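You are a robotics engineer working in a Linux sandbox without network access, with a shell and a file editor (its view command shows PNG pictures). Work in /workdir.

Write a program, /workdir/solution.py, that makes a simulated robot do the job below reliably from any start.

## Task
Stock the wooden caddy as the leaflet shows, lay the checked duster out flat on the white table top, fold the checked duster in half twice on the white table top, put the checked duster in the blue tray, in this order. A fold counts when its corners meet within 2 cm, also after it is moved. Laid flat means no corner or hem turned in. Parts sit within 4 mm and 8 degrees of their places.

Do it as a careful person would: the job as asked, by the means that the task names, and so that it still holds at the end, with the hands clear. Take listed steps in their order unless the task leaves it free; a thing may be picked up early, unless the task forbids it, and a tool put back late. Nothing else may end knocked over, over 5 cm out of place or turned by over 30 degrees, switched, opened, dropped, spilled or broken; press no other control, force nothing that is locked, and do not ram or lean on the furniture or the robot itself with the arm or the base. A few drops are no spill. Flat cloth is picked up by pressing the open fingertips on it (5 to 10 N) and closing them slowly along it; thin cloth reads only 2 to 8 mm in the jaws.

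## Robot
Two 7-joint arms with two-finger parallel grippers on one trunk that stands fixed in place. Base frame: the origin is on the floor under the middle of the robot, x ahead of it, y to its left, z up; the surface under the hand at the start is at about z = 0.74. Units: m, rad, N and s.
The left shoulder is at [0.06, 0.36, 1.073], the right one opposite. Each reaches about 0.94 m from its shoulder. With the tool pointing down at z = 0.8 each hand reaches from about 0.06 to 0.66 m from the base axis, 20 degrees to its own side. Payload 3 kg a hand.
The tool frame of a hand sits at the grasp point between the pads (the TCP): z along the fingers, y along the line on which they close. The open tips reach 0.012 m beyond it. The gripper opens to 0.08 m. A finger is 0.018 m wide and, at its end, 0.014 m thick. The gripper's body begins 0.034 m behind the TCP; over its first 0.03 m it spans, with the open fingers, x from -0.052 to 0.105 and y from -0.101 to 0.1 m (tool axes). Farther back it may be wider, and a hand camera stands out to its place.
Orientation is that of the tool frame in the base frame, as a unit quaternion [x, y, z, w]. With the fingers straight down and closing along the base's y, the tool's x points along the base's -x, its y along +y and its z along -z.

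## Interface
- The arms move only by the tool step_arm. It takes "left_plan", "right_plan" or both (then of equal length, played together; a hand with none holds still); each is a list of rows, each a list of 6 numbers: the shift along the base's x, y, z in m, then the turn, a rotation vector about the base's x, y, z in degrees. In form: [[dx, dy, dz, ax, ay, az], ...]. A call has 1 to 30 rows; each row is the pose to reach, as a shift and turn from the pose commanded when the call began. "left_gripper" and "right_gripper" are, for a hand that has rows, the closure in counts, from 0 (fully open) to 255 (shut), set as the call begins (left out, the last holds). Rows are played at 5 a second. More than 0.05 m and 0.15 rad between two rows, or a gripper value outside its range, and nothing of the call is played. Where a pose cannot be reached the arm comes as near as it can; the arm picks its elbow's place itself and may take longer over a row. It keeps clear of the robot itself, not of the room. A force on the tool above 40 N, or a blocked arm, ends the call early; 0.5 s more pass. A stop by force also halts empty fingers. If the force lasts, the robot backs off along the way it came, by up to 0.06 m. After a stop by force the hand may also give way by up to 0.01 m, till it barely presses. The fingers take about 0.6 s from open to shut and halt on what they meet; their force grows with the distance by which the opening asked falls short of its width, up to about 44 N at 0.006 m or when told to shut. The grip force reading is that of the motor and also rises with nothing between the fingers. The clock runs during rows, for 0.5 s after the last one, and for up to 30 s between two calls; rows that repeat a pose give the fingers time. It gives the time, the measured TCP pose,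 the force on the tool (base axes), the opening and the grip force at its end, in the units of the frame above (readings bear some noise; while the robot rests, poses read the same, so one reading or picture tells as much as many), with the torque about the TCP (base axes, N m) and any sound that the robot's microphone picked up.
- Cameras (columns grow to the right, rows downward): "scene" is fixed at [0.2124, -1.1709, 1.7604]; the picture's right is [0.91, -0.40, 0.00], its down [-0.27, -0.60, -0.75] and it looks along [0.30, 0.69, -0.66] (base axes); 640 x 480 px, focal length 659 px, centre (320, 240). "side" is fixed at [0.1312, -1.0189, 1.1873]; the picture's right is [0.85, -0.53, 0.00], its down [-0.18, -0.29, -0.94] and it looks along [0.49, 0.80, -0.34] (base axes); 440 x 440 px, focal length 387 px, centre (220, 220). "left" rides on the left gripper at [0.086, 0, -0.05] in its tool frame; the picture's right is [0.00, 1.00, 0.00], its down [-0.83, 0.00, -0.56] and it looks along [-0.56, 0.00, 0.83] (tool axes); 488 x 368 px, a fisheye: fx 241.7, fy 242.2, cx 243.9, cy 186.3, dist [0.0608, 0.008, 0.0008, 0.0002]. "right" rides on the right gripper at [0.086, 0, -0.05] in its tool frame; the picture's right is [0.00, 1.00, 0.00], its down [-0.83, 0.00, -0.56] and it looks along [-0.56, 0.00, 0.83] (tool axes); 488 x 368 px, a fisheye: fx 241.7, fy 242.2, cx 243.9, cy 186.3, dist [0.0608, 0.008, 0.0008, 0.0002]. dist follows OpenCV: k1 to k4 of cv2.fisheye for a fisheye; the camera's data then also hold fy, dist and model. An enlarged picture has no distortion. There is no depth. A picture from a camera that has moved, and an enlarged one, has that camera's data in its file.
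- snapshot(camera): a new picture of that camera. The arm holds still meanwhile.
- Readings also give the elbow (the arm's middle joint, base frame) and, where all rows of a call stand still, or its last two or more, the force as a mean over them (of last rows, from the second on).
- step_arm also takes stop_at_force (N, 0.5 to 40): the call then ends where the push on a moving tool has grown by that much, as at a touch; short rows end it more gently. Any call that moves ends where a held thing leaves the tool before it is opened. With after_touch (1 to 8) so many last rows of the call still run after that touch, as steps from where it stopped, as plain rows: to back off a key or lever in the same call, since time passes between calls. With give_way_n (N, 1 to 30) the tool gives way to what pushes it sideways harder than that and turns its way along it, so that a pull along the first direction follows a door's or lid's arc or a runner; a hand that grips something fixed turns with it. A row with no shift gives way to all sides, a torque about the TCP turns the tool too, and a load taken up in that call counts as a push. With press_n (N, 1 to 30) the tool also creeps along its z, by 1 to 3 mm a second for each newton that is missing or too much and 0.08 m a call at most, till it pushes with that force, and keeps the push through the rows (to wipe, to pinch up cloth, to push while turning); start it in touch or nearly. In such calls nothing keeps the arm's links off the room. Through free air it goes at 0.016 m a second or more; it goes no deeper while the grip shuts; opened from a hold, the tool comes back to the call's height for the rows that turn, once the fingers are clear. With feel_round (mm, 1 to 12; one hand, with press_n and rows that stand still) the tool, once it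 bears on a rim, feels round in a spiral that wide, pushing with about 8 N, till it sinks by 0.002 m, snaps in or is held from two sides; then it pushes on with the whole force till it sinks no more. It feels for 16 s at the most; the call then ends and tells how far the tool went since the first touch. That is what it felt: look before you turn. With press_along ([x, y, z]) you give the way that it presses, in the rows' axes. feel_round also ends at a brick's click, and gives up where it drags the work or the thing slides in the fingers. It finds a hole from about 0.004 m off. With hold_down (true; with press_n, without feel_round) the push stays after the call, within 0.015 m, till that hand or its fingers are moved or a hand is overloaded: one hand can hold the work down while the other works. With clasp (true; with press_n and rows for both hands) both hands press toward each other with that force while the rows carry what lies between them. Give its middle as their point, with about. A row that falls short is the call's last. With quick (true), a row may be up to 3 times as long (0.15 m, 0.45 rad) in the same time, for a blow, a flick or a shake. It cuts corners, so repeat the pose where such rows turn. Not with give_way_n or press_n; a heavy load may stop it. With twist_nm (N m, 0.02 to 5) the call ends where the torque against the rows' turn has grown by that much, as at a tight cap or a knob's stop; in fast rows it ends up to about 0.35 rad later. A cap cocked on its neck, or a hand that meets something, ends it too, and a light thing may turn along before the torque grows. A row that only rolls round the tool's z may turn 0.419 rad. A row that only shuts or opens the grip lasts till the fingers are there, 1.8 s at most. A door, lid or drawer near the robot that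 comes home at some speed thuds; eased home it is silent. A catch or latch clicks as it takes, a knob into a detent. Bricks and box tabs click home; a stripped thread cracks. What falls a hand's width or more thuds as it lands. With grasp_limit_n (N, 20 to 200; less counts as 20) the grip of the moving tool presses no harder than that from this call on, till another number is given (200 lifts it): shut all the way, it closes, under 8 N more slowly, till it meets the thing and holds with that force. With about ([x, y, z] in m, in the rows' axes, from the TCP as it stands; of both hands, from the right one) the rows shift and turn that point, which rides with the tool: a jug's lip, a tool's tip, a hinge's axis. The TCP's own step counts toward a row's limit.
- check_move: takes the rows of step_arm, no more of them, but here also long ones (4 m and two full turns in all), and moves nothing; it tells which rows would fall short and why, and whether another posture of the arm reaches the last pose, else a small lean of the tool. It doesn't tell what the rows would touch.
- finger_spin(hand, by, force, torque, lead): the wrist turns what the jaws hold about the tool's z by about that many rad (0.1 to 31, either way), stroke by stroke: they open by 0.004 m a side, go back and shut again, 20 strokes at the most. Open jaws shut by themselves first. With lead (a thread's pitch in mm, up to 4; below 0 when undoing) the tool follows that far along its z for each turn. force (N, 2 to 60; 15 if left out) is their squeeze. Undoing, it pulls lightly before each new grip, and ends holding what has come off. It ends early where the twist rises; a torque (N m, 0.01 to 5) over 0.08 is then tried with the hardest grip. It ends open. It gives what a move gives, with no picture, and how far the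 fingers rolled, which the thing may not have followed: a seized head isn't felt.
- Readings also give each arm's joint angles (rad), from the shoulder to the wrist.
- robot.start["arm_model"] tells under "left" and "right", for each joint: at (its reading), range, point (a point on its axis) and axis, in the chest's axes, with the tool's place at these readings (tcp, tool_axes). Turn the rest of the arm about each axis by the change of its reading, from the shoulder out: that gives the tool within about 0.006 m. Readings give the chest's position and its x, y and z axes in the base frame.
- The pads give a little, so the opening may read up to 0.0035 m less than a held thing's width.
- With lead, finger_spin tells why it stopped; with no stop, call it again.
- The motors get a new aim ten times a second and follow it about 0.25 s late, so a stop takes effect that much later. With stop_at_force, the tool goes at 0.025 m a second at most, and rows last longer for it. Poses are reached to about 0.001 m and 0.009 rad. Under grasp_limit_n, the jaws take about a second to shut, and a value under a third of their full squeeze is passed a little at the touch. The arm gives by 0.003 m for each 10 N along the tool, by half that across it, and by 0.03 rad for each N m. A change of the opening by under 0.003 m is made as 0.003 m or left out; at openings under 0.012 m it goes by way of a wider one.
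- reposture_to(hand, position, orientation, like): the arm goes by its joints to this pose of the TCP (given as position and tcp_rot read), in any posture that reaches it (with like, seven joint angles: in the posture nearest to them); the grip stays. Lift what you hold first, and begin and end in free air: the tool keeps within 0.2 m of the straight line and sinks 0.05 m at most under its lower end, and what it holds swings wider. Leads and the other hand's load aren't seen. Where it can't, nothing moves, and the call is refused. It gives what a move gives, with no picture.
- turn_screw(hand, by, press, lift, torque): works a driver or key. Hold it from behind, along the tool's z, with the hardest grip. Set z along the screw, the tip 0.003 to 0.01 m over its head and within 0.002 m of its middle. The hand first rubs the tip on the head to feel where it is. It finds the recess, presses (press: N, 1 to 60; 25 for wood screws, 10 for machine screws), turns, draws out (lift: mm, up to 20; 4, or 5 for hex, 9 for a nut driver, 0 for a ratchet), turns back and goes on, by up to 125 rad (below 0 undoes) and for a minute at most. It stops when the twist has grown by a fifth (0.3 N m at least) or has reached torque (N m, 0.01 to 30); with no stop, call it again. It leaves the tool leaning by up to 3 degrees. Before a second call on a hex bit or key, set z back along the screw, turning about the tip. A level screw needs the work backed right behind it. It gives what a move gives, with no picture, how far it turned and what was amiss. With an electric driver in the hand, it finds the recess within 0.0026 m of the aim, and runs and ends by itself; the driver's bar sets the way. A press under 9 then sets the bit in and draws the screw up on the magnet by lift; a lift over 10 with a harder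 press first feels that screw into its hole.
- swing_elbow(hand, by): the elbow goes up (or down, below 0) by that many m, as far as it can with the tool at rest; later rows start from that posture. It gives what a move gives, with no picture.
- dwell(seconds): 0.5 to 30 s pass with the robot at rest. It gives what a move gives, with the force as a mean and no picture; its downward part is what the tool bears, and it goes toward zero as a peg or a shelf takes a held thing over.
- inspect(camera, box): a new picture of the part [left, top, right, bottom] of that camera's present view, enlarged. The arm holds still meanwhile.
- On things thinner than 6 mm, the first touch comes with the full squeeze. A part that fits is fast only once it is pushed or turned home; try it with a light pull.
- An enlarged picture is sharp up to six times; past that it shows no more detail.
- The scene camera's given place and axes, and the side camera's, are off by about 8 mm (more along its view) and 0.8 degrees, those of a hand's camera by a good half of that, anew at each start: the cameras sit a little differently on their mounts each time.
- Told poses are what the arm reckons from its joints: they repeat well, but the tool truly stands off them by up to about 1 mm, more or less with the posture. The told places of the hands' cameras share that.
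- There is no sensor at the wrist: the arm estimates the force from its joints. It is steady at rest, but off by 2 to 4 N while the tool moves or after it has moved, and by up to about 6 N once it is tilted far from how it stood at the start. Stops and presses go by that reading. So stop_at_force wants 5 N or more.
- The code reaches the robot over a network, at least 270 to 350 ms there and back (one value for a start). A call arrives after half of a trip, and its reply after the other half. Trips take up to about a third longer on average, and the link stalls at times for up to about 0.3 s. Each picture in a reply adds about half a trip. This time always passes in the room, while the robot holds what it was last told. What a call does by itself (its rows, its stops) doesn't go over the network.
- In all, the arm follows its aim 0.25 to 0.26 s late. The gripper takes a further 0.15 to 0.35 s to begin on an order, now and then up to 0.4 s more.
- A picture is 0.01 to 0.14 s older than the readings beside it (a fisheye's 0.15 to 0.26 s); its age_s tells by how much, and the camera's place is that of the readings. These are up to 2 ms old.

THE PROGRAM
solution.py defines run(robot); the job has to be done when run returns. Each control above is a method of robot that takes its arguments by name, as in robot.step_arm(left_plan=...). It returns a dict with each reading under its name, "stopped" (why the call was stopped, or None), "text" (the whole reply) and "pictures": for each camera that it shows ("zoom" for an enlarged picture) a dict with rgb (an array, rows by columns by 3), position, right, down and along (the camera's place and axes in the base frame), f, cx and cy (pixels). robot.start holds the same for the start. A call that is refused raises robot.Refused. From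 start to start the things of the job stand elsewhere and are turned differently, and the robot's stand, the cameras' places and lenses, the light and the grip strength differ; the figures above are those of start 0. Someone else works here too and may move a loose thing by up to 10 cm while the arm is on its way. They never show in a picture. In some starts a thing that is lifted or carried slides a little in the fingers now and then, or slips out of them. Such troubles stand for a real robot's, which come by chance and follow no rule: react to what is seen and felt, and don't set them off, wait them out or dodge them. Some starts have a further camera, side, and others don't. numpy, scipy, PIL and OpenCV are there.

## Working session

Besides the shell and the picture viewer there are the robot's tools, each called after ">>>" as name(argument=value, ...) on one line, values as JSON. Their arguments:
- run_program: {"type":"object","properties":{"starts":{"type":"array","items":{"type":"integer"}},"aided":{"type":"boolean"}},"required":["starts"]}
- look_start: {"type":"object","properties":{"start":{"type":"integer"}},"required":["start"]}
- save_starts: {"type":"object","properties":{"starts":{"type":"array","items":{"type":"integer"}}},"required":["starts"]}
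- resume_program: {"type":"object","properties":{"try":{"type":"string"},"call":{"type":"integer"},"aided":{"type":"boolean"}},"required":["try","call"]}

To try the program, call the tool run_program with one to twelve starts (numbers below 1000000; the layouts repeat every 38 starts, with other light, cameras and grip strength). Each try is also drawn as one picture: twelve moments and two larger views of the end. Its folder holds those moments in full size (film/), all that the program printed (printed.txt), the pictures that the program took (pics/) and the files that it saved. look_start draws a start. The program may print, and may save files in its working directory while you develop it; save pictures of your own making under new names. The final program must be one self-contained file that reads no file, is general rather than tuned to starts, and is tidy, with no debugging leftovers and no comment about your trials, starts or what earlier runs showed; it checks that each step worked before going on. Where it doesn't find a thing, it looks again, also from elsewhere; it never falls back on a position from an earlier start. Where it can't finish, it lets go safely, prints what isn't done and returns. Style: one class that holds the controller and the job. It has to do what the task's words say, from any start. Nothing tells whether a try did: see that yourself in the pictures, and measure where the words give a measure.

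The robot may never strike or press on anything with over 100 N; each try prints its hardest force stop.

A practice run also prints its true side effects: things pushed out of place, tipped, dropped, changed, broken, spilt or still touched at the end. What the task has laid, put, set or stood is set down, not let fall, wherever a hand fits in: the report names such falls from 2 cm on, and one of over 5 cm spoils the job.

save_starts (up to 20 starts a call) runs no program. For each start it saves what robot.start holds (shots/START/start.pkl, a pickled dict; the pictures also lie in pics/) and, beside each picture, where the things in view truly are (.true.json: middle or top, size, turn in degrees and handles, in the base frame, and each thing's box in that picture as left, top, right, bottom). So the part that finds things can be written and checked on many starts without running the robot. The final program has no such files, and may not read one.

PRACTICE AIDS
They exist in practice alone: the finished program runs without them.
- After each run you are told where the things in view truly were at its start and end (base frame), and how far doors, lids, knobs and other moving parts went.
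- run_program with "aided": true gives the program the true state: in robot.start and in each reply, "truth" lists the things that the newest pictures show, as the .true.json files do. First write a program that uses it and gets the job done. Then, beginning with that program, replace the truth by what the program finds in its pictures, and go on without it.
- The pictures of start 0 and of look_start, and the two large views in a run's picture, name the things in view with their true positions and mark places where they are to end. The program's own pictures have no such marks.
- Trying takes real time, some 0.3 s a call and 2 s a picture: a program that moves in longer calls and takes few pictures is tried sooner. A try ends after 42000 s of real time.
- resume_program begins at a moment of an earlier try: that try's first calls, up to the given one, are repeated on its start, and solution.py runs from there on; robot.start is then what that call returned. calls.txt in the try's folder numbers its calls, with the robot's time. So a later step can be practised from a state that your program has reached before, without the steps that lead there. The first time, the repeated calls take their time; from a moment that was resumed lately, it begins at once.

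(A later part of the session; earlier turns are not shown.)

```bash
cd /workdir; cat src/d_see.py
```

```text
    # ------------------------------------------------------------ seeing

    def view_of(self, picture, camera):
        """A white-balanced picture with its camera's data, the robot's own parts blanked out as NaN."""
        image = picture["rgb"].astype(np.float32)
        if camera not in self.gains:
            pixels = image[::4, ::4].reshape(-1, 3)
            pale = pixels[(pixels.min(1) > 0.72 * pixels.max(1)) & (pixels.max(1) < 250)]
            self.gains[camera] = 170 / np.median(pale[pale[:, 0] >= np.percentile(pale[:, 0], 35)], 0)
        told = rigid(np.transpose([picture[axis] for axis in ("right", "down", "along")]), picture["position"])
        view = {"camera": camera, "told": told, "frame": told, "tool": self.pose(camera) if camera in HANDS else None,
                "focal": np.array([picture["f"], picture.get("fy", picture["f"])]),
                "centre": np.array([picture["cx"], picture["cy"]]) - 0.5, "dist": picture.get("dist"),
                "image": image * self.gains[camera]}
        view["whole"] = view["image"].copy()
        self.remount(view)
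        rows, columns = image.shape[:2]
        lines = sight_lines(view, np.stack(np.meshgrid(np.arange(1.5, columns, 4), np.arange(1.5, rows, 4)), -1))
        hidden = np.zeros(lines.shape[:2], bool)
        for hand in HANDS:
            centres, radii = self.idle_body(hand)
            offsets, radii = centres[0] - view["frame"][:3, 3], 1.15 * radii + 0.003
            apart = length(offsets) > np.maximum(1.2 * radii, 0.06)
            widths = np.sqrt(1 - (radii[apart] / length(offsets[apart])) ** 2)
            hidden |= (lines @ unit(offsets[apart]).T > widths).any(-1)
        hidden = cv2.resize(hidden.astype(np.uint8), (columns, rows), interpolation=cv2.INTER_NEAREST)
        blank = ndimage.binary_dilation(ndimage.binary_erosion(image.max(-1) == 0, iterations=2), iterations=6)
        view["image"][(hidden > 0) | blank] = np.nan
        return view

    def remount(self, view):
        """Set a hand camera's view to where that camera is known to sit."""
        if view["tool"] is not None:
            view["frame"] = view["tool"] @ self.mount[view["camera"]] @ np.linalg.inv(view["tool"]) @ view["told"]

    def look(self, camera):
        """A new view from a camera."""
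        return self.view_of(self.order("snapshot", camera=camera)["pictures"][camera], camera)

    def enlarge(self, view, point, reach):
        """A new, enlarged view of what lies within reach of a point in a hand camera's last view."""
        half = reach * view["focal"][0] / length(point - view["frame"][:3, 3])
        box = np.clip(project(view, point) + [[-half], [half]], 0, view["image"].shape[1::-1])
        reply = self.order("inspect", camera=view["camera"], box=np.round(box).astype(int).ravel().tolist())
        return self.view_of(reply["pictures"]["zoom"], view["camera"])

    def viewpoints(self, hand, target, height, yaw=None, slant=0.3):
        """Choices of poses whose camera, height above a point, sees it from about slant off the vertical."""
        outward = bearing(target[:2] - self.arms[hand]["points"][0, :2])
        wanted = self.table[2] if yaw is None else yaw
        choices = []
        for turn, extra, tilt in grid([0, -0.4, 0.4, -0.8, 0.8], [0, 0.15, 0.3, 0.45], [0, 0.25, 0.5]):
            ahead = heading(wanted + turn)
            eye = at_height(target[:2] - height * np.tan(slant + extra) * ahead, TABLE_Z + height)
            pose = camera_pose(eye, wanted + turn, tilt * heading(outward) + (slant + extra - 0.45) * ahead)
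            choices.append((abs(turn) + 3 * extra + 3 * tilt, [pose]))
        return choices

    def look_at(self, target, height, hands=HANDS, margin=0.025, **how):
        """A view of a point of the table from the hand camera that gets there best, or None."""
        plans = [self.plan({hand: self.viewpoints(hand, target, height, **how)}, margin=margin) for hand in hands]
        costs = [plan[hand]["cost"] + length(target[:2] - self.arms[hand]["points"][0, :2]) if plan else np.inf
                 for hand, plan in zip(hands, plans)]
        if not np.isfinite(min(costs)):
            return None
        self.take_up(plans[np.argmin(costs)])
        return self.look(hands[np.argmin(costs)])

    @staticmethod
    def track_features(views, centre):
        """The pixels (views x features, NaN if lost) of small features of the things about a centre."""
        step, level = 0.001, TABLE_Z + 0.025
        raster = level_grid(centre, 0.26, step, level)
        pictures, valid = [], []
        for view in views:
            grey = np.log(sample(view, raster)[..., 1] + 15)
            seen = np.isfinite(grey)
            grey = np.where(seen, grey, np.nanmean(grey))
            detail = cv2.GaussianBlur(grey, (0, 0), 1.0) - cv2.GaussianBlur(grey, (0, 0), 8.0)
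            pictures.append(np.clip(128 + 110 * detail, 0, 255).astype(np.uint8))
            valid.append(ndimage.minimum_filter(seen, 25, mode="constant").astype(np.uint8))
        first = cv2.goodFeaturesToTrack(pictures[0], 250, 0.02, 8, mask=valid[0], blockSize=9)
        if first is None:
            raise RuntimeError("the camera shows nothing to take its bearings by")
        tracks = [first[:, 0]]
        for picture, seen in zip(pictures[1:], valid[1:]):
            there, found, _ = cv2.calcOpticalFlowPyrLK(pictures[0], picture, first, None, winSize=(15, 15), maxLevel=3)
            back, _, _ = cv2.calcOpticalFlowPyrLK(picture, pictures[0], there, None, winSize=(15, 15), maxLevel=3)
            good = (found[:, 0] > 0) & (length(back - first)[:, 0] < 0.3)
            good &= ndimage.map_coordinates(seen, there[:, 0, ::-1].T, order=0) > 0
            tracks.append(np.where(good[:, None], there[:, 0], np.nan))
        tracks = np.array(tracks)
        tracks = tracks[:, np.isfinite(tracks[..., 0]).sum(0) >= 3]
        return np.array([project(view, at_height(raster[0, 0, :2] + step * track, level))
                         for view, track in zip(views, tracks)])

    def fit_mount(self, hand, views, pixels):
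        """Shift and turn a hand's camera till its sight lines to each feature meet. Gives their median miss."""
        seen = np.isfinite(pixels[..., 0])

        def misses(change):
            turn = Rotation.from_rotvec(change[3:]).as_matrix()
            self.mount[hand] = rigid(turn, change[:3] + CAMERA_SEAT - turn @ CAMERA_SEAT)
            for view in views:
                self.remount(view)
            lines = np.array([sight_lines(view, np.nan_to_num(row)) for view, row in zip(views, pixels)])
            eyes = np.array([view["frame"][:3, 3] for view in views])[:, None, :, None]
            across = (np.eye(3) - lines[..., None] * lines[..., None, :]) * seen[..., None, None]
            points = np.linalg.solve(across.sum(0) + 1e-9 * np.eye(3), (across @ eyes).sum(0))
            return (across @ unit((points - eyes)[..., 0])[..., None])[..., 0][seen]

        best = least_squares(lambda change: np.r_[misses(change).ravel(), 0.2 * change], np.zeros(6),
                             loss="cauchy", f_scale=0.001, x_scale=0.005, diff_step=None, max_nfev=30)
        return np.median(length(misses(best.x)))

    def calibrate(self, hand, centre):
        """Learn how a hand's camera sits on its mount, by turning it over the things about a centre."""
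        ahead = unit(centre - self.arms[hand]["points"][0, :2])
        views = []
        for k, (turn, pitch, roll) in enumerate(((0.0, -0.15, 0.0), (0.0, -0.6, 0.0), (-0.6, -0.2, 0.45),
                                                 (-1.5, 0.0, 0.15), (0.0, 0.3, 0.0), (0.6, -0.2, -0.45),
                                                 (1.5, 0.0, -0.15))):
            choices = []
            for share, back in grid([1.0, 0.8, 0.6, 0.4], [0.07, 0.1, 0.14]):
                eye = at_height(centre - back * ahead + 0.03 * min(k, 1) * heading(2.4 * k), TABLE_Z + 0.29)
                choices.append((10 * back - 3 * share, [camera_pose(eye, bearing(ahead) + share * turn,
                                                                    share * (pitch * ahead + roll * leftward(ahead)))]))
            plan = self.plan({hand: choices}, margin=0.045)
            if plan is not None:
                self.take_up(plan)
                views.append(self.look(hand))
        self.saved[hand] = (views, centre)
        if len(views) < 4 or self.fit_mount(hand, views, self.track_features(views, centre)) > 0.004:
            self.mount[hand] = np.eye(4)
            return False
        return True

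    @staticmethod
    def fit_outline(views, feature, corners, places, step, finest=0.005):
        """The place at which a flat shape stands out best from its surroundings in a feature.

        The search begins at places, about step apart. Gives the place and each side's contrast.
        """
        images = [feature(view["image"]) for view in views]
        sides = np.roll(corners, -1, 0) - corners
        edge = corners[:, None] + np.linspace(0.05, 0.95, 12)[:, None] * sides[:, None]
        inward = unit(np.roll(sides, -1, 0))[:, None]

        def contrast(places, blur):
            inner, outer = (to_base(places[:, None, None], edge + way * blur * inward) for way in (1, -1))
            steps = np.array([sample(view, inner, image) - sample(view, outer, image)
                              for view, image in zip(views, images)])
            return np.nansum(np.clip(steps / 0.4, -1, 1), (0, 3)) / (np.isfinite(steps).sum((0, 3)) + 4)

        return best_place(contrast, places, step, finest, length(corners[:, :2]).max())

    def find_table(self, views, finest):
        """Find the table as the largest light area. Tells whether its edges bear that out."""
        step = 0.01
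        raster = level_grid((0.7, 0.0), 1.5, step, TABLE_Z)
        light = [np.clip(4 * (lightness(sample(view, raster)) - 4.4), -2, 1) for view in views]
        votes = np.nan_to_num(np.fmin.reduce(light), nan=0.1).astype(np.float32)
        middle, size = (len(raster) - 1) / 2, tuple(np.round(2 * TABLE_HALF / step).astype(int).tolist())
        guesses = []
        for yaw in np.arange(-0.9, 0.9, 0.03):
            turned = cv2.warpAffine(votes, cv2.getRotationMatrix2D((middle, middle), np.degrees(yaw), 1), votes.shape)
            _, score, _, spot = cv2.minMaxLoc(cv2.blur(turned, size), np.uint8(length(raster - raster.mean((0, 1))) < 0.7))
            guesses.append((score, *to_base((0.7, 0.0, yaw), step * (np.array(spot) - middle)), yaw))
        places = max(guesses)[1:] + grid(*[np.linspace(-0.06, 0.06, 7)] * 3)
        top = at_height(rectangle(TABLE_HALF), TABLE_Z)
        self.table, contrast = self.fit_outline(views, lightness, top, places, 0.03, finest)
        self.contrast = contrast
        return max(contrast[0], contrast[2]) > 0.15 and contrast[1] + contrast[3] > 0.5

    @staticmethod
    def leaflet_card():
        """The corners of the leaflet's leaning card, in the frame of its foot."""
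        return at_height(rectangle((LEAFLET_SETBACK / 2, LEAFLET_HALF_WIDTH)) + [LEAFLET_SETBACK / 2, 0],
                         TABLE_Z + LEAFLET_HEIGHT * np.array([1, 0, 0, 1]))

    def find_leaflet(self, views):
        """Find the leaflet; if it is not made out, all the back of the table is avoided."""
        places = self.on_table(np.arange(0.04, 0.18, 0.015), np.arange(-0.5, 0.5, 0.015), np.arange(-0.3, 0.31, 0.075))
        place, contrast = self.fit_outline(views, lightness, self.leaflet_card(), places, 0.012)
        self.contrast = contrast
        self.leaflet = place if contrast.sum() > 0.5 else None

    def find_tray(self, views):
        """Find the tray by its rim. Tells whether it was seen."""
        rim = at_height(rectangle(TRAY_HALF), TABLE_Z + TRAY_HEIGHT)
        places = self.on_table(np.arange(-0.27, 0.28, 0.03), np.arange(-0.6, 0.61, 0.03), np.arange(-1.5, 1.6, 0.2))
        place, contrast = self.fit_outline(views, blueness, rim, places, 0.03)
        self.contrast = contrast
        if contrast.sum() > 1:
            self.tray = place
        return contrast.sum() > 1

    def on_table(self, depths, widths, yaws):
        """A raster of places given in the table's frame, in the base frame."""
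        return to_base(self.table, grid(depths, widths, yaws)) + [0, 0, self.table[2]]

    def busiest_spot(self, hand, views):
        """The spot in easy reach of a hand about which the views show the most coloured detail."""
        raster = level_grid(self.table, 0.75, 0.005, TABLE_Z + 0.02)
        local = to_local(self.table, raster)
        inside = (np.abs(local) < TABLE_HALF - 0.03).all(-1) & (local[..., 0] < 0.05)
        detail = []
        for view in views:
            picture = sample(view, raster)
            warmth = np.maximum(picture[..., 0] - picture[..., 2], 0)
            detail.append(np.nan_to_num(np.hypot(*np.gradient(warmth)), nan=-1.0))
        busy = ndimage.gaussian_filter(np.clip(np.max(detail, 0), 0, 30) * inside, 14)
        distance = length(raster[..., :2] - self.arms[hand]["points"][0, :2])
        ease = np.exp(-((distance - 0.52) / 0.2) ** 2) * (local[..., 1] < TABLE_HALF[1] - 0.3) * (local[..., 0] < -0.1)
        return raster[np.unravel_index(np.argmax(busy * ease), busy.shape)][:2]

    def survey(self, offset=0.0):
        """Views from above of the whole front of the table; an offset gives other viewpoints."""
        views = [self.look_at(to_base(self.table, [-0.12 + offset, along - abs(offset)]), 0.36, margin=0.04)
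                 for along in (-0.38, -0.05, 0.22, 0.48)]
        return [view for view in views if view is not None]

    def take_stock(self, views):
        """Find the tray, the caddy and the loose parts in views of the whole table."""
        self.find_tray(views)
        self.find_caddy(views, self.on_table(np.arange(-0.28, 0.2, 0.02), np.arange(-0.6, 0.6, 0.02),
                                             np.arange(0, 2 * np.pi, 0.2)))
        if self.tray is None or self.caddy is None:
            raise RuntimeError("the tray or the caddy was not found")
        self.fit_caddy(min(views, key=lambda view: length(view["frame"][:2, 3] - self.caddy[:2])))
        self.find_heap(views)
        self.find_parts(views)

    def get_bearings(self):
        """Find the furniture, calibrate the hand cameras and find the things of the job."""
        views = [self.view_of(picture, camera) for camera, picture in self.robot.start["pictures"].items()]
        if not self.find_table(views, 0.02):
            raise RuntimeError("the table was not found")
        for hand in HANDS:
            self.park(hand)
        for hand in HANDS:
            self.calibrate(hand, self.busiest_spot(hand, [view for view in views if view["camera"] in HANDS]))
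        overview = self.saved["survey"] = self.survey()
        self.find_table(overview, 0.004)
        self.find_leaflet(overview + [self.look("scene")])
        self.take_stock(overview)
```

```bash
cd /workdir; cat src/e_parts.py
```

```text
    # ------------------------------------------------------------ seeing the caddy and its parts

    def caddy_obstacles(self, without=None):
        """The caddy and the parts as obstacles; till the caddy is found, the whole table counts as that high."""
        if self.caddy is None:
            return [block(self.table, TABLE_HALF, POST_Z)]
        return [block(self.caddy, BOARD_HALF, BOARD_Z),
                block([*to_base(self.caddy, POST_XY), 0.0], (0, 0), POST_Z, POST_RADIUS),
                *(block([*to_base(self.caddy, part.spot)[:2], 0.0], (0, 0), PEG_Z, PEG_RADIUS)
                  for part in STOCK if part.shape is SPOOL),
                *(block_of(part) for part in self.loose + self.in_caddy() if part is not without),
                *([] if self.heap is None else [self.heap])]

    def in_caddy(self):
        """The parts that are seated, with their spots in the base frame."""
        return [part._replace(spot=to_base(self.caddy, part.spot)) for part in self.seated]

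    def find_caddy(self, views, places):
        """Find the caddy by its pattern of colours, searching from places. Tells whether it was seen."""
        marks = {"amber": [at_height(grid([-0.06, 0.0, 0.06], [-0.118, -0.06, 0.005, 0.063, 0.118]), BOARD_Z)]}
        for part in STOCK[:-3]:
            z = part.spot[2] + part.shape.height if part in self.seated else (part.spot[2] + BOARD_Z) / 2
            marks.setdefault(part.colour, []).append(circle([*part.spot[:2], z], 0.016 if part.shape.bore else 0.006, 6))
        layers = [(view, tint(view["image"], colour), np.vstack(points))
                  for colour, points in marks.items() for view in views if colour != "white"]

        def likeness(places, _):
            found = np.hstack([sample(view, to_base(places[:, None], points), image) for view, image, points in layers])
            return np.nansum(found, 1, keepdims=True) / np.maximum(np.isfinite(found).sum(1, keepdims=True), 35)

        place, marks = best_place(likeness, places, 0.016, 0.003, BOARD_HALF[1])
        self.contrast = marks
        if marks[0] > 0.5:
            self.caddy = place
        return marks[0] > 0.5

    def fit_caddy(self, view):
        """The caddy's exact pose in a view, or None if it is not seen about where it stood."""
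        outline = along_sides(at_height(rectangle(BOARD_HALF), BOARD_Z))
        strokes = [np.stack([outline[:-4], outline[4:]], 1), rim([*POST_XY, POST_Z], POST_RADIUS - 0.0025, 20)]
        for part in STOCK:
            if part.shape is SPOOL:
                strokes.append(rim(part.spot, DISC_RADIUS))
            if part.shape is POT:
                strokes += [rim([*part.spot[:2], BOARD_Z], HOLE_RADIUS), rim([DOT_X, part.spot[1], BOARD_Z], DOT_RADIUS)]
        start = upright([*self.caddy[:2], 0.0], self.caddy[2])
        pose, share = fit_edges(view, np.vstack(strokes), start, (0.005, 0.005, 0, 0, 0, 0.05))
        self.share = share
        if share < 0.35:
            return None
        self.caddy = np.array([*pose[:2, 3], bearing(pose[:2, 0])])
        return pose

    def find_heap(self, views):
        """Find the crumpled duster, as the largest patch of reddish checks, and keep it as an obstacle."""
        spots = level_grid(self.table, 0.78, 0.004, TABLE_Z + 0.02)
        votes = []
        for view in views:
            vote = sample(view, spots, reddish(view["image"]) * ~self.on_leaflet(view))
            votes.append(np.where(unit(view["frame"][:3, 3] - spots)[..., 2] > 0.65, vote - 0.4, np.nan))
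        checks = (np.nansum(votes, 0) > 0) & within(self.table, TABLE_HALF, spots) & ~within(self.caddy, BOARD_HALF, spots)
        patches, count = ndimage.label(ndimage.binary_closing(checks, iterations=2))
        if count:
            patch = patches == 1 + np.bincount(patches.ravel())[1:].argmax()
            middle, sides, turn = cv2.minAreaRect(np.float32(spots[patch, :2]))
            self.heap = block([*middle, np.radians(turn)], np.array(sides) / 2 - 0.03, HEAP_Z, 0.035)

    def accounted_for(self, view, colour):
        """The pixels of a view where things already known may show a colour."""
        hulls = [hull_of(part) for part in self.loose + self.in_caddy() if colour in (part.colour, "white")]
        for part in STOCK:
            if part.colour == colour and part.shape is not ROLL:
                radius = DISC_RADIUS if part.shape is SPOOL else HOLE_RADIUS
                hulls.append(circle(to_base(self.caddy, [*part.spot[:2], BOARD_Z]), radius + 0.002))
            if part[:2] == (colour, POT):
                hulls.append(circle(to_base(self.caddy, [DOT_X, part.spot[1], BOARD_Z]), DOT_RADIUS + 0.002))
        if colour == "amber":
            hulls += [hull_of_block(wood) for wood in self.caddy_obstacles()[:6]]
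        if colour == "blue":
            hulls.append(hull_of_block(block(self.tray, TRAY_HALF, TABLE_Z + TRAY_HEIGHT), 0.005))
        if colour in ("red", "white") and self.heap is not None:
            hulls.append(hull_of_block(self.heap))
        beyond_table = colour in ("blue", "white") and ~within(self.table, TABLE_HALF - 0.006, ground(view))
        return covered(view, hulls) | beyond_table

    def on_leaflet(self, view):
        """The pixels of a view that the leaflet takes up."""
        return covered(view, [] if self.leaflet is None else [to_base(self.leaflet, along_sides(self.leaflet_card()))])

    def part_marks(self, view, raster, colour, shape):
        """How well a view bears out that a part's top lies at each point of a 2 mm raster; NaN if it cannot tell."""
        share = tint(view["image"], colour) * (colour == "white" or ~self.accounted_for(view, colour))
        layers = np.dstack([share, view["image"].max(-1), self.on_leaflet(view)])
        share, value, on_card = np.moveaxis(np.nan_to_num(sample(view, raster, layers), nan=-1.0), -1, 0)
        usable = (value >= 0) & (unit(view["frame"][:3, 3] - raster)[..., 2] > 0.55)
        if self.leaflet is not None:
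            usable &= (on_card <= 0) | (to_local(self.leaflet, raster)[..., 0] < 0.01)
        radius, bore = shape.radius / 0.002, shape.bore / 0.002
        face = (bore + 1 if bore else -1, radius - 1)
        light = np.maximum(ring_mean(value, *face), 1)
        if colour == "white":
            beyond = np.clip((ring_mean(value, radius + 1, radius + 3) / light - 0.8) / 0.3, 0, 1)
        else:
            beyond = ring_mean(share, radius + 1, radius + 3)
        if shape is SPOOL:
            middle = np.clip(1.5 * ring_mean(value, -1, bore - 1) / light - 0.6, 0, 1)
        else:
            middle = ring_mean(share, -1, bore - 1) if bore else np.abs(ring_mean(value, -1, 2) / light - 1)
        usable = ring_mean(np.float32(usable), -1, radius + 2) > 0.98
        usable &= within(self.table, TABLE_HALF - 0.005, raster) & ~within(self.caddy, BOARD_HALF, raster)
        return np.where(usable, ring_mean(share, *face) - 0.6 * beyond - 1.2 * middle, np.nan)

    def find_parts(self, views):
        """Bring the list of standing parts up to date, as far as views show the table. Gives those seen."""
        eyes = np.array([view["frame"][:3, 3] for view in views])
        reach = 1.4 * (eyes[:, 2:] - TABLE_Z) + 0.02
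        low = np.clip((to_local(self.table, eyes) - reach).min(0), -TABLE_HALF - 0.05, TABLE_HALF - 0.1)
        high = np.clip((to_local(self.table, eyes) + reach).max(0), low + 0.1, TABLE_HALF + 0.03)
        spots = to_base(self.table, np.stack(np.meshgrid(*map(np.arange, low, high, (0.002, 0.002))), -1))
        fresh = []
        for colour, shape in dict.fromkeys(part[:2] for part in STOCK):
            before = [part for part in self.loose if part[:2] == (colour, shape) and stands(part)]
            self.loose = [part for part in self.loose if part[:2] != (colour, shape) or not stands(part)]
            wanted = self.missing(colour, shape)
            if wanted <= 0:
                continue
            raster = at_height(spots, TABLE_Z + shape.height)
            marks = np.array([self.part_marks(view, raster, colour, shape) for view in views])
            weights = length(eyes[:, None, None] - raster) ** -6 * np.isfinite(marks)
            marks, seen = np.nansum(marks * weights, 0) / (weights.sum(0) + 1e-9), spots[weights.any(0)]
            found = []
            while len(found) < wanted and marks.max() > 0.6:
                peak = np.unravel_index(marks.argmax(), marks.shape)
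                pose, _ = self.fit_part(views[weights[(..., *peak)].argmax()], shape,
                                        upright(at_height(spots[peak], TABLE_Z)), (0.003, 0.003, 0, 0, 0, 0))
                self.marks = getattr(self, "marks", []) + [round(float(marks.max()), 2)]
                found.append(Part(colour, shape, pose[:3, 3]))
                marks[length(spots - spots[peak]) < 1.8 * shape.radius] = 0
            fresh += found
            found += [part for part in before if (length(seen - part.spot[:2]) < 0.008).sum() < 45
                      and all(length(part.spot - new.spot) > 0.03 for new in found)]
            self.loose += found[:wanted]
        return fresh

    def missing(self, colour, shape):
        """How many parts of a sort are neither seated nor known to be anywhere else."""
        wanted, known = ([part[:2] for part in parts].count((colour, shape)) for parts in (STOCK, self.seated + self.loose))
        return wanted - known

    @staticmethod
    def fit_part(view, shape, pose, freedom, reaches=(4, 2.5, 2)):
        """The exact pose of a part whose foot is about at pose, and how well its edges bear that out."""
        eye = transform(np.linalg.inv(pose), view["frame"][:3, 3])
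        foot = rim([0, 0, shape.rims[0][1]], shape.rims[0][0], 90)
        strokes = [foot[unit(foot[:, 0, :2]) @ eye[:2] > shape.radius + 0.3 * length(eye[:2])],
                   rim([0, 0, shape.height], shape.radius, 60)]
        strokes += [rim([0, 0, shape.height], shape.bore, 20)] if shape.bore else []
        return fit_edges(view, np.vstack(strokes), pose, freedom, reaches)

    def stray_signs(self, view, colour, scale):
        """From 0 to 1 for each pixel: whether it shows a thing of a colour that is not accounted for.

        scale is the size in pixels of a spool's ridges, by which a white spool is told from the table.
        """
        image, known = view["image"], self.accounted_for(view, colour)
        signs = np.nan_to_num(tint(image, colour))
        if colour == "amber":
            known &= covered(view, map(hull_of, self.loose + self.in_caddy())) | (image[..., 2] > 0.38 * image[..., 0])
        if colour == "white":
            grey = np.log(view["whole"].mean(-1) + 20)
            detail = np.abs(cv2.GaussianBlur(grey, (0, 0), 0.2 * scale) - cv2.GaussianBlur(grey, (0, 0), 0.5 * scale))
            neutral = np.ptp(image, axis=-1) < 0.16 * image.max(-1) + 6
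            among_neutral = ndimage.minimum_filter(neutral & ~known, round(2 * scale) | 1)
            edges = np.uint8((detail > 0.02) & among_neutral)
            backdrop = covered(view, [to_base(place, along_sides(at_height(rectangle(half - 0.004), z)))
                                      for place, half, z in ((self.caddy, BOARD_HALF, BOARD_Z),
                                                             (self.tray, TRAY_HALF - 0.008, TABLE_Z))])
            disc = cv2.getStructuringElement(cv2.MORPH_ELLIPSE, (round(4 * scale) | 1,) * 2)
            signs = np.float32((cv2.morphologyEx(edges, cv2.MORPH_CLOSE, disc) > 0) | (backdrop & neutral))
        return signs * ~(known | ndimage.maximum_filter(self.on_leaflet(view), round(3 * scale)))

    def stray_spots(self, views, colour):
        """The likeliest spots of a thing of a colour that is not accounted for, the best first."""
        spots = level_grid(self.table, 0.78, 0.004, TABLE_Z + 0.028)
        signs = []
        for view in views:
            layers = np.dstack([self.stray_signs(view, colour, 3), view["image"][..., 0]])
            sign, seen = np.moveaxis(sample(view, spots, layers), -1, 0)
            signs.append(np.where(np.isfinite(seen) & (unit(view["frame"][:3, 3] - spots)[..., 2] > 0.6), sign, np.nan))
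        marks = ring_mean(np.nansum(signs, 0) / np.maximum(np.isfinite(signs).sum(0), 1), -1, 5)
        marks *= within(self.table, TABLE_HALF, spots)
        found = []
        while len(found) < 2 and marks.max() > 0.25:
            found.append(spots[np.unravel_index(marks.argmax(), marks.shape)])
            print("  stray spot", found[-1], marks.max())
            marks[length(spots - found[-1]) < 0.05] = 0
        return found

    def silhouette(self, view, colour, spot):
        """Per pixel of an enlarged view: 1 on the stray part about a spot, -1 off it, 0 where it cannot be told."""
        scale = 0.004 * view["focal"][0] / length(spot - view["frame"][:3, 3])
        signs = ndimage.binary_opening(self.stray_signs(view, colour, scale) > 0.5, iterations=round(0.6 * scale))
        blobs, count = ndimage.label(ndimage.maximum_filter(signs, round(5 * scale)))
        inside = np.zeros(signs.shape, np.uint8)
        if count:
            signs &= blobs == np.bincount(blobs[signs]).argmax()
            cv2.fillConvexPoly(inside, cv2.convexHull(cv2.findNonZero(np.uint8(signs))), 1)
        in_front = [hull_of_block(thing) for thing in self.caddy_obstacles()[1:]
                    if length(thing[:2] - view["frame"][:2, 3]) < length(spot[:2] - view["frame"][:2, 3])]
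        unsure = covered(view, in_front) | self.on_leaflet(view) | np.isnan(view["image"][..., 0])
        return np.where(inside, 1.0, np.where(unsure | self.accounted_for(view, colour), -0.05, -1.0))

    def fit_stray(self, views, step, spot):
        """The part, in any attitude, whose outline best fits what enlarged views show about a spot, or None."""
        layers = [cv2.resize(self.silhouette(view, step.colour, spot), None, fx=0.25, fy=0.25,
                             interpolation=cv2.INTER_AREA) for view in views]

        def parts(guesses):
            axis = unit(guesses[..., 3:])
            return Part(step.colour, step.shape, guesses[..., :3] - axis * step.shape.height / 2, axis)

        def likeness(guesses):
            total, hulls = np.zeros(len(guesses)), hull_of(parts(guesses), 0.0)
            for view, layer in zip(views, layers):
                for k, outline in enumerate(np.int32(4 * project(view, hulls) - 6)):
                    mask = cv2.fillConvexPoly(np.zeros(layer.shape, np.uint8), cv2.convexHull(outline), 1, shift=4)
                    total[k] += layer[mask > 0].sum()
            return total / max(sum(layer[layer > 0].sum() for layer in layers), 1)

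        chance = np.random.default_rng(0)
        axes = [(0, 0, 1), (0, 0, -1), *circle([0, 0, 0], 1, 12), *circle([0, 0, 1], 1, 6), *circle([0, 0, -1], 1, 6)]
        guesses = np.hstack([np.tile(spot, (len(axes), 1)), 0.03 * unit(axes)])
        for spread in np.geomspace(0.008, 0.0003, 30):
            trials = guesses[:, None] + spread * chance.normal(size=(len(guesses), 20, 6)) * (np.arange(20) > 0)[:, None]
            marks = likeness(np.concatenate(trials)).reshape(len(guesses), -1)
            order = np.argsort(-marks.max(1))[:max(len(guesses) - 1, 4)]
            guesses = trials[order, marks.argmax(1)[order]]
        part = parts(guesses[0])
        print("  stray", middle_of(part), part.axis, marks.max(1)[order])
        if marks.max() < 0.65 or hull_of(part, 0.0)[:, 2].min() < TABLE_Z - 0.008:
            return None
        return flipped(part) if step.shape.bore and part.axis[2] < 0 else part

    def examine(self, step, spot):
        """Look closely from several sides at a stray part about a spot. Gives it as it lies, or None."""
        outward, views = bearing(spot[:2]), []
        for turn, slant in ((0.0, 0.15), (-1.1, 0.7), (0.9, 0.7)):
            view = self.look_at(spot, 0.21, yaw=outward + turn, slant=slant)
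            if view is not None:
                views.append(self.enlarge(view, spot, 0.06))
        self.note_stray(views, step, spot)
        part = self.fit_stray(views, step, spot) if len(views) > 1 else None
        if part is None or hull_of(part, 0.0)[:, 2].min() > TABLE_Z + 0.0035 or 0.15 < abs(part.axis[2]) < 0.98:
            return part
        axis = unit(part.axis * ([0, 0, 1] if abs(part.axis[2]) > 0.5 else [1, 1, 0]))
        middle = at_height(middle_of(part), TABLE_Z + (part.shape.height / 2 if axis[2] else part.shape.radius))
        return part._replace(spot=middle - axis * part.shape.height / 2, axis=axis)
```

```bash
cd /workdir; cat src/f_stock.py; cat dev/hook.py dev/r3.py dev/r4.py tools/build.sh
```

```text
    # ------------------------------------------------------------ stocking the caddy

    def plan_handling(self, hand, held, parts, spins, without=None, gaps=(0.0,)):
        """Plan the way straight down from carrying height to where a part rests as one of parts.

        held is the part's pose in the tool frame, spins are the turns about its axis to choose from.
        Where the hand does not fit, the way may end short by one of gaps.
        """
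        choices = []
        for part in parts:
            lift = max(CARRY_Z - hull_of(part, 0.0)[:, 2].min(), 0.05)
            for spin, short in grid(spins, gaps):
                low = pose_of(part) @ upright((0, 0, 0), spin) @ np.linalg.inv(held)
                if low[2, 2] < -0.5:
                    choices.append((150 * short + 3 * abs(low[2, 1]),
                                    [shifted(low, up) for up in (lift, short + 0.03, short)]))
        obstacles = [*self.obstacles(without), block(self.table, TABLE_HALF, TABLE_Z - 0.001)]
        return self.plan({hand: choices}, 2 * part.shape.radius + JAW_PLAY, 0.002, obstacles) if choices else None

    def plan_seating(self, hand, held, step):
        """Plan the way of a held part down into its seat."""
        gaps = (0.0, 0.006, 0.011, 0.015) if step.shape is ROLL else (0.0, 0.005)
        return self.plan_handling(hand, held, [step._replace(spot=to_base(self.caddy, step.spot))], SPINS, gaps=gaps)

    def plan_standing(self, hand, held, step):
        """Plan the way of a held part down to stand on a free spot."""
        return self.plan_handling(hand, held, [step._replace(spot=self.free_spot())], SPINS, gaps=(0.0, 0.017))

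    def plan_laying(self, hand, held, step):
        """Plan the way of a held part down to lie on a free spot, its top toward the robot or aside."""
        middle = self.free_spot() + [0, 0, step.shape.radius]
        parts = [step._replace(spot=middle - axis * step.shape.height / 2, axis=axis)
                 for axis in circle([0, 0, 0], 1, 24) if axis @ unit(middle * [1, 1, 0]) < 0.1]
        return self.plan_handling(hand, held, parts, (0.0, np.pi))

    def free_spot(self):
        """A spot of the table with room about it, in easy reach of both hands."""
        spots = self.on_table(np.arange(-0.26, 0.1, 0.02), np.arange(-0.5, 0.6, 0.02), [0.0])[:, :2]
        room = np.min([side_gap(obstacle, spots) for obstacle in self.obstacles()], 0)
        strain = sum(np.maximum(np.abs(length(spots - self.arms[hand]["points"][0, :2]) - 0.55) - 0.1, 0) for hand in HANDS)
        return at_height(spots[np.argmax(np.minimum(room, 0.15) - 0.3 * strain)], TABLE_Z)

    def plan_pick(self, part, step):
        """Plan to take a part so that it can be seated or, failing that, be set down for a better grip.

        Gives the plan, the part's pose in the tool frame, and the planner for putting it down.
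        """
        shape, grips, picks = part.shape, [], {}
        if stands(part):
            ends = (self.plan_seating, self.plan_standing)
            for lean in (0.0, 0.25, -0.25, 0.38, 0.5, -0.5, 0.62, -0.62, 0.75):
                grips.append((2 * abs(lean), tool_pose([0, 0, shape.grip], 0.0, (lean, 0.0))))
        else:
            ends = (self.plan_standing, self.plan_laying)
            for lean in np.outer([0.0, 0.3, 0.6, 0.7, 0.8, 1.57, 2.35, 2.45, 2.55], [1, -1]).ravel()[1:]:
                along = shape.height / 2 + 0.6 * np.cos(lean) * (shape.grip - shape.height / 2)
                grips.append((abs(abs(lean) - np.arccos(np.clip(part.axis[2], -1, 1))),
                              tool_pose([0, 0, along], 0.0, (lean, 0.0))))
        versions = [part, flipped(part)] if shape.bore and not stands(part) else [part]
        for end in ends:
            best, least = None, np.inf
            for key, ((cost, grip), hand) in enumerate(itertools.product(grips, HANDS)):
                cost, held = cost + length(part.spot[:2] - self.arms[hand]["points"][0, :2]), np.linalg.inv(grip)
                if cost < least and key not in picks:
                    picks[key] = self.plan_handling(hand, held, versions, SPINS, without=part)
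                put = cost < least and picks[key] and end(hand, held, step)
                if put and cost + picks[key][hand]["cost"] + put[hand]["cost"] < least:
                    best, least = (picks[key], held, end), cost + picks[key][hand]["cost"] + put[hand]["cost"]
            if best:
                return best
        raise RuntimeError("no hand can get at it")

    def locate(self, step, mishap):
        """A loose part of the sort that a step needs. After a mishap it is sought about that spot first."""
        known = [part for part in self.loose if part[:2] == step[:2]]
        if known and mishap is None:
            return min(known, key=lambda part: (stands(part), length(part.spot - self.free_spot())))
        for offset in (None, 0.0, 0.06, -0.06) if mishap is not None else (0.0, 0.06, -0.06):
            if offset is None:
                views = [view for view in [self.look_at(mishap, 0.3, slant=0.2)] if view is not None]
                for view in views:
                    self.follow_caddy(view)
            else:
                views = self.survey(offset)
                self.take_stock(views)
                self.loose = [part for part in self.loose if part[:2] != step[:2]]
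            for spot in self.stray_spots(views, step.colour) if views else ():
                part = self.examine(step, spot)
                if part is not None:
                    self.loose = [other for other in self.loose if length(middle_of(other) - middle_of(part)) > 0.03]
                    self.loose.append(part)
                    self.find_parts(views)
                    return part
        raise RuntimeError("it was not found")

    def holds(self, hand, shape):
        """Whether the jaws stand as wide as a part."""
        return abs(self.opening(hand) - 2 * shape.radius + 0.003) < 0.0065

    def pick_part(self, part, plan, held):
        """Take up a part as planned. Gives its pose in the tool frame, or None if it has been moved."""
        (hand, way), = plan.items()
        self.take_up(plan)
        shifts = [np.zeros(3)]
        if stands(part):
            shifts = [now.spot - part.spot for now in self.find_parts([self.look(hand)]) if now[:2] == part[:2]]
        if not shifts or length(shifts).min() > 0.005:
            return None
        top, near, low = (shifted(pose, level=min(shifts, key=length)) for pose in way["path"])
        self.move({hand: [top, near]}, opening=2 * part.shape.radius + JAW_PLAY)
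        self.loose = [other for other in self.loose if length(middle_of(other) - middle_of(part)) > 0.012]
        if self.move({hand: [low]}, step=0.005, stop_at_force=8):
            raise RuntimeError("the fingers met something on the way down")
        self.set_jaws([hand], 0.0, grasp_limit_n=30)
        if not self.holds(hand, part.shape):
            self.release(hand, part.shape)
            raise RuntimeError("the fingers did not close on it")
        held = np.linalg.inv(self.pose(hand)) @ low @ held
        held[1, 3] = 0.0
        shell = [circle([0, 0, up], part.shape.radius - 0.007, 8) for up in (0.007, part.shape.height - 0.007)]
        self.load[hand] = np.insert(transform(held, np.vstack(shell)), 3, 0.009, 1)
        self.move({hand: [near, top]}, step=0.025)
        return held

    def follow_caddy(self, view):
        """The caddy's exact pose in a view that shows it, also if it has been moved; else None."""
        pose = self.fit_caddy(view)
        if pose is None:
            nearby = self.caddy + grid(*[np.arange(-0.12, 0.13, 0.015)] * 2, np.arange(-0.75, 0.8, 0.15))
            pose = self.fit_caddy(view) if self.find_caddy([view], nearby) else None
        return pose

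    def held_pose(self, view, shape, held):
        """The pose of a held part in the tool frame, as the camera of that hand sees it; it may have slid."""
        whole, expected = dict(view, image=view["whole"]), view["tool"] @ held
        steady, share = self.fit_part(whole, shape, expected, (0.002, 0.002, 0, 0, 0, 0))
        slid, slid_share = self.fit_part(whole, shape, expected, (0.004, 0.002, 0.004, 0, 0.1, 0), (14, 10, 6, 4, 2))
        print("  held", (np.linalg.inv(expected) @ steady)[:2, 3] * 1000, round(share, 2), (np.linalg.inv(expected) @ slid)[:3, 3] * 1000, np.degrees(slid[:2, 2]), round(slid_share, 2))
        return np.linalg.inv(view["tool"]) @ (slid if slid_share > max(share + 0.25, 0.55) else steady)

    def insert(self, hand, held, seat, mouth, short):
        """Lower a held part through the mouth of its seat, feeling for it if need be. Tells whether it went in."""
        for _ in range(3):
            miss = at_height(seat, mouth + 0.004) - (self.pose(hand) @ held)[:3, 3]
            if length(miss[:2]) < 0.001 and abs(miss[2]) < 0.003:
                break
            self.move({hand: [shifted(self.aim[hand], up, miss) for up in (0.0, miss[2])]}, 0.025, settle=1)
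        for feeling in (False, True):
            if feeling:
                self.move({hand: [self.aim[hand]]}, settle=2, press_n=8, feel_round=5, press_along=[0, 0, -1])
            sink = (self.pose(hand) @ held)[2, 3] - seat[2] - short
            self.move({hand: [shifted(self.aim[hand], -sink)]}, 0.005, stop_at_force=7 + 5 * feeling)
            print("  left", ((self.pose(hand) @ held)[:3, 3] - seat) * 1000, short)
            if (self.pose(hand) @ held)[2, 3] < seat[2] + short + 0.005:
                return True
        return False

    def carry(self, hand, shape, plan):
        """Carry a held part to the start of a plan."""
        if plan is None:
            raise RuntimeError("the hand cannot put it there")
        self.take_up(plan)
        if not self.holds(hand, shape):
            raise RuntimeError("it slipped from the fingers")

    def seat_part(self, hand, held, step):
        """Set a held part in its seat, let go, and see that it sits there."""
        for _ in range(4):
            plan, planned = self.plan_seating(hand, held, step), to_base(self.caddy, step.spot)
            self.carry(hand, step.shape, plan)
            view, before = self.look(hand), held
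            self.note_held(view, held, step)
            caddy, held = self.follow_caddy(view), self.held_pose(view, step.shape, held)
            if caddy is None:
                self.take_stock(self.survey())
            elif length(transform(caddy, step.spot) - planned) < 0.008 and length(turn_between(before, held)) < 0.07:
                top, _, low = plan[hand]["path"]
                short = max((low @ before)[2, 3] - step.spot[2], 0.0)
                if self.insert(hand, held, transform(caddy, step.spot), step.shape.mouth, short):
                    break
                self.move({hand: [shifted(self.aim[hand], top[2, 3] - self.aim[hand][2, 3])]}, 0.02)
        else:
            raise RuntimeError("it would not go into its seat")
        self.release(hand, step.shape)
        if not self.sits(self.look(hand), step):
            raise RuntimeError("it does not sit in its place")

    def sits(self, view, step):
        """Whether a view shows the top of a step's part just where it belongs."""
        self.follow_caddy(view)
        shape, seat = step.shape, upright(to_base(self.caddy, step.spot))
        strokes = np.vstack([rim([0, 0, shape.height], radius) for radius in (shape.radius, shape.bore) if radius])
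        pose, share = fit_edges(view, strokes, seat, (0.002, 0.002, 0, 0, 0, 0))
        face = transform(pose, circle([0, 0, shape.height], shape.radius - 0.004))
        filled = np.nan_to_num(sample(view, face, tint(view["whole"], step.colour))).mean()
        print("  sits", (pose - seat)[:2, 3] * 1000, share, filled)
        return share > 0.4 and filled > 0.7 and length((pose - seat)[:2, 3]) < 0.0035

    def set_down(self, hand, held, step, planner):
        """Set a held part down on the table, where the planner finds room."""
        plan = planner(hand, held, step)
        self.carry(hand, step.shape, plan)
        _, near, low = plan[hand]["path"]
        self.move({hand: [near, shifted(low, 0.012)]}, 0.025)
        self.move({hand: [shifted(low, -0.002)]}, 0.004, stop_at_force=6)
        self.release(hand, step.shape)
        rest = low @ held
        self.loose.append(step._replace(spot=rest[:3, 3], axis=rest[:3, 2]))

    def release(self, hand, shape):
        """Let go of a part and rise clear of it."""
        self.set_jaws([hand], 2 * shape.radius + JAW_PLAY)
        self.load[hand] = np.empty((0, 4))
        self.rise(hand)

    def rise(self, hand):
        """Take a hand straight up till it is over all the things on the table."""
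        if self.aim[hand][2, 3] < CARRY_Z + 0.03:
            self.move({hand: [shifted(self.aim[hand], CARRY_Z + 0.04 - self.aim[hand][2, 3])]}, 0.03)

    def stock_part(self, step):
        """Bring a part into its seat: regrip it where need be, and seek it again after a mishap."""
        mishap = None
        for _ in range(14):
            part, hand = self.locate(step, mishap), None
            if part.axis[2] > 0.99 and length(part.spot - to_base(self.caddy, step.spot)) < 0.004:
                self.loose = [other for other in self.loose if other is not part]
                break
            plan, held, end = self.plan_pick(part, step)
            (hand,), mishap = plan, None
            print("  plan", hand, end.__name__, np.degrees(np.arccos(-held[2, 2])))
            try:
                held = self.pick_part(part, plan, held)
                if held is None:
                    self.loose = [other for other in self.loose if length(other.spot - part.spot) > 0.003]
                    mishap = part.spot if self.missing(*step[:2]) > 0 else None
                elif step.shape is POT and stands(part) and self.opening(hand) < 2 * POT.rims[0][0] + 0.0005:
                    self.turn_over(hand, part)
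                elif end == self.plan_seating:
                    self.seat_part(hand, held, step)
                    break
                else:
                    self.set_down(hand, held, step, end)
            except RuntimeError as trouble:
                print(f"Trouble with the {step.colour} {step.shape.name}: {trouble}")
                self.note_trouble(step)
                if len(self.load[hand]) and self.holds(hand, step.shape):
                    self.rise(hand)
                    self.set_down(hand, held, step, self.plan_standing if end == self.plan_seating else end)
                else:
                    self.load[hand], mishap = np.empty((0, 4)), self.aim[hand][:3, 3]
                    self.rise(hand)
                    self.set_jaws([hand], FULL_OPEN)
        else:
            raise RuntimeError("it kept going astray")
        self.seated.append(step)

    def turn_over(self, hand, part):
        """Put back a pot whose slim end has shown that it stands on its lid, so that it can be turned."""
        self.move({hand: [shifted(self.aim[hand], TABLE_Z + POT.grip + 0.012 - self.aim[hand][2, 3])]}, 0.025)
        self.move({hand: [shifted(self.aim[hand], -0.014)]}, 0.004, stop_at_force=6)
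        self.release(hand, POT)
        self.loose.append(flipped(part))

import sys, time, pickle, traceback
def setup(robot):
    sys.stdout=open('log.txt','w',buffering=1); np.set_printoptions(precision=4,suppress=True,linewidth=200)
    job=Job(robot); job.t0=time.time(); job.ncall=0; job.truth={}
    order=job.order
    def logged(control,**a):
        r=order(control,**a); job.ncall+=1
        for t in r.get('truth') or []:
            o=job.truth.get(t['name']); job.truth[t['name']]=t
            if o and 'centre' in t and 'tape' not in t['name'] and length(np.subtract(o['centre'],t['centre']))>0.012 and max(o['centre'][2],t['centre'][2])<(0.8 if 'leaf' not in t['name'] else 2): print('  MOVED',t['name'],o['centre'],t['centre'],o.get('yaw'),t.get('yaw'),'tilt',t.get('tilt'))
        if r.get('truth'): job.truths=r['truth']
        H=[h for h in HANDS if h+'_plan' in a or a.get('hand')==h]
        print('#%d %.1f/%.0f'%(job.ncall,job.readings['t'],time.time()-job.t0),control[:4],a.get('camera',''),*[f"{h[0]} n{len(a.get(h+'_plan',[]))} p{job.readings[h+'_position']} f{job.readings[h+'_contact_force']} w{job.opening(h)}" for h in H],
              'dq %.2f'%np.abs(job.joints(a['hand'])-a['like']).max() if 'like' in a else '',*[k for k in a if k in('press_n','stop_at_force','feel_round')],r.get('stopped') or '')
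        return r
    job.order=logged
    def note_held(view,held,step):
        c=transform(view['tool']@held,[0,0,step.shape.height/2]); T=[t for t in getattr(job,'truths',[]) if step.shape.name in t['name'] and step.colour in t['name']]
        if T:
            t=min(T,key=lambda t:length(t['centre']-c)); d=(t['centre']-c)@(view['tool']@held)[:3,:3]
            if length(d)>0.003 or t['tilt']>3:
                print('  SLID',d*1000,t['tilt']); job.saved.setdefault('slid',[]).append((view,held,step[0],step[1][0],t))
    def note_trouble(step):
        job.order('snapshot',camera='scene')
        print('  TRUTH',[(t['centre'],t['tilt']) for t in getattr(job,'truths',[]) if step.shape.name in t['name'] and step.colour in t['name']])
    def note_stray(views,step,spot):
        T=[t for t in getattr(job,'truths',[]) if step.shape.name in t['name'] and step.colour in t['name']]
        print('  STRAY TRUTH',[(t['centre'],t['tilt']) for t in T]); job.nstray=getattr(job,'nstray',0)+1
        dump('stray%d'%job.nstray,dict(views=views,step=STOCK.index(step),spot=spot,truth=T,state=state(job),wide=getattr(job,'wide',None)))
    spots=job.stray_spots
    def stray_spots(views,colour): job.wide=views; return spots(views,colour)
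    job.stray_spots=stray_spots
    job.note_stray=note_stray; job.note_held=note_held; job.note_trouble=note_trouble
    return job
def pack(x):
    if isinstance(x,dict): return {k:(v.astype(np.float16) if k in('image','whole') else pack(v)) for k,v in x.items()}
    if isinstance(x,(list,tuple)): return [pack(v) for v in x]
    return x
def dump(name,x): pickle.dump(pack(x),open(name+'.pkl','wb'))
def state(j):
    d={k:getattr(j,k,None) for k in ('table','tray','leaflet','caddy','heap','mount','gains','rest','arms')}
    d['loose']=[(p.colour,p.shape.name,p.spot,p.axis) for p in j.loose]; d['seated']=[STOCK.index(p) for p in j.seated]; return d
def restore(j,d):
    SH={s.name:s for s in (SPOOL,POT,ROLL)}
    for k,v in d.items(): setattr(j,k,v)
    j.loose=[Part(c,SH[n],np.array(s),np.array(a)) for c,n,s,a in d['loose']]; j.seated=[STOCK[i] for i in d['seated']]
def run(robot):
    job=setup(robot)
    try:
        job.get_bearings(); print(job.table,job.leaflet,job.caddy,job.marks)
        for step in STOCK:
            print('=====',step[0],step[1][0]); job.marks=[]
            print('RESULT',job.stock_part(step))
        job.saved['end']=job.look_at(job.caddy[:2],0.25)
    except Exception: traceback.print_exc(file=sys.stdout)
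    for h in HANDS: job.saved.pop(h,0)
    job.saved.update(table=job.table,caddy=job.caddy,tray=job.tray,leaflet=job.leaflet); dump('saved',job.saved)
def run(robot):
    job=setup(robot)
    try:
        job.get_bearings(); print(job.table,job.leaflet,job.caddy,job.heap,job.marks)
        n=int(abs(job.robot.start['left_position'][0])*1e4)
        lay=[3,[4,5,6][n%3],[0,1,2,8][n%4]]
        for k,step in enumerate(STOCK):
            print('=====',step[0],step[1][0]); job.marks=[]
            if k in lay:
                try:
                    part=job.locate(step,None)
                    for lean in (-0.7,-0.8,-0.6,0.7,0.8):
                        held=np.linalg.inv(tool_pose([0,0,part.shape.grip],0.0,(lean,0.0)))
                        pk=job.plan_handling('left',held,[part],SPINS,without=part)
                        if pk and job.plan_laying('left',held,step):
                            print('LAY',lean); held=job.pick_part(part,pk,held); job.set_down('left',held,step,job.plan_laying); p=job.loose.pop()
                            job.set_jaws(['left'],0.08); job.locate(step,p.spot); break
                except RuntimeError: traceback.print_exc(file=sys.stdout); job.load['left']=np.empty((0,4))
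            job.stock_part(step)
        print('STOCKED',job.ncall)
    except Exception: traceback.print_exc(file=sys.stdout)
    dump('state',state(job)); dump('slid',job.saved.get('slid'))
#!/bin/bash
cd /workdir; cat src/[a-y]_*.py "$@" > solution.py; python3 -c "import ast;ast.parse(open('solution.py').read())"
```

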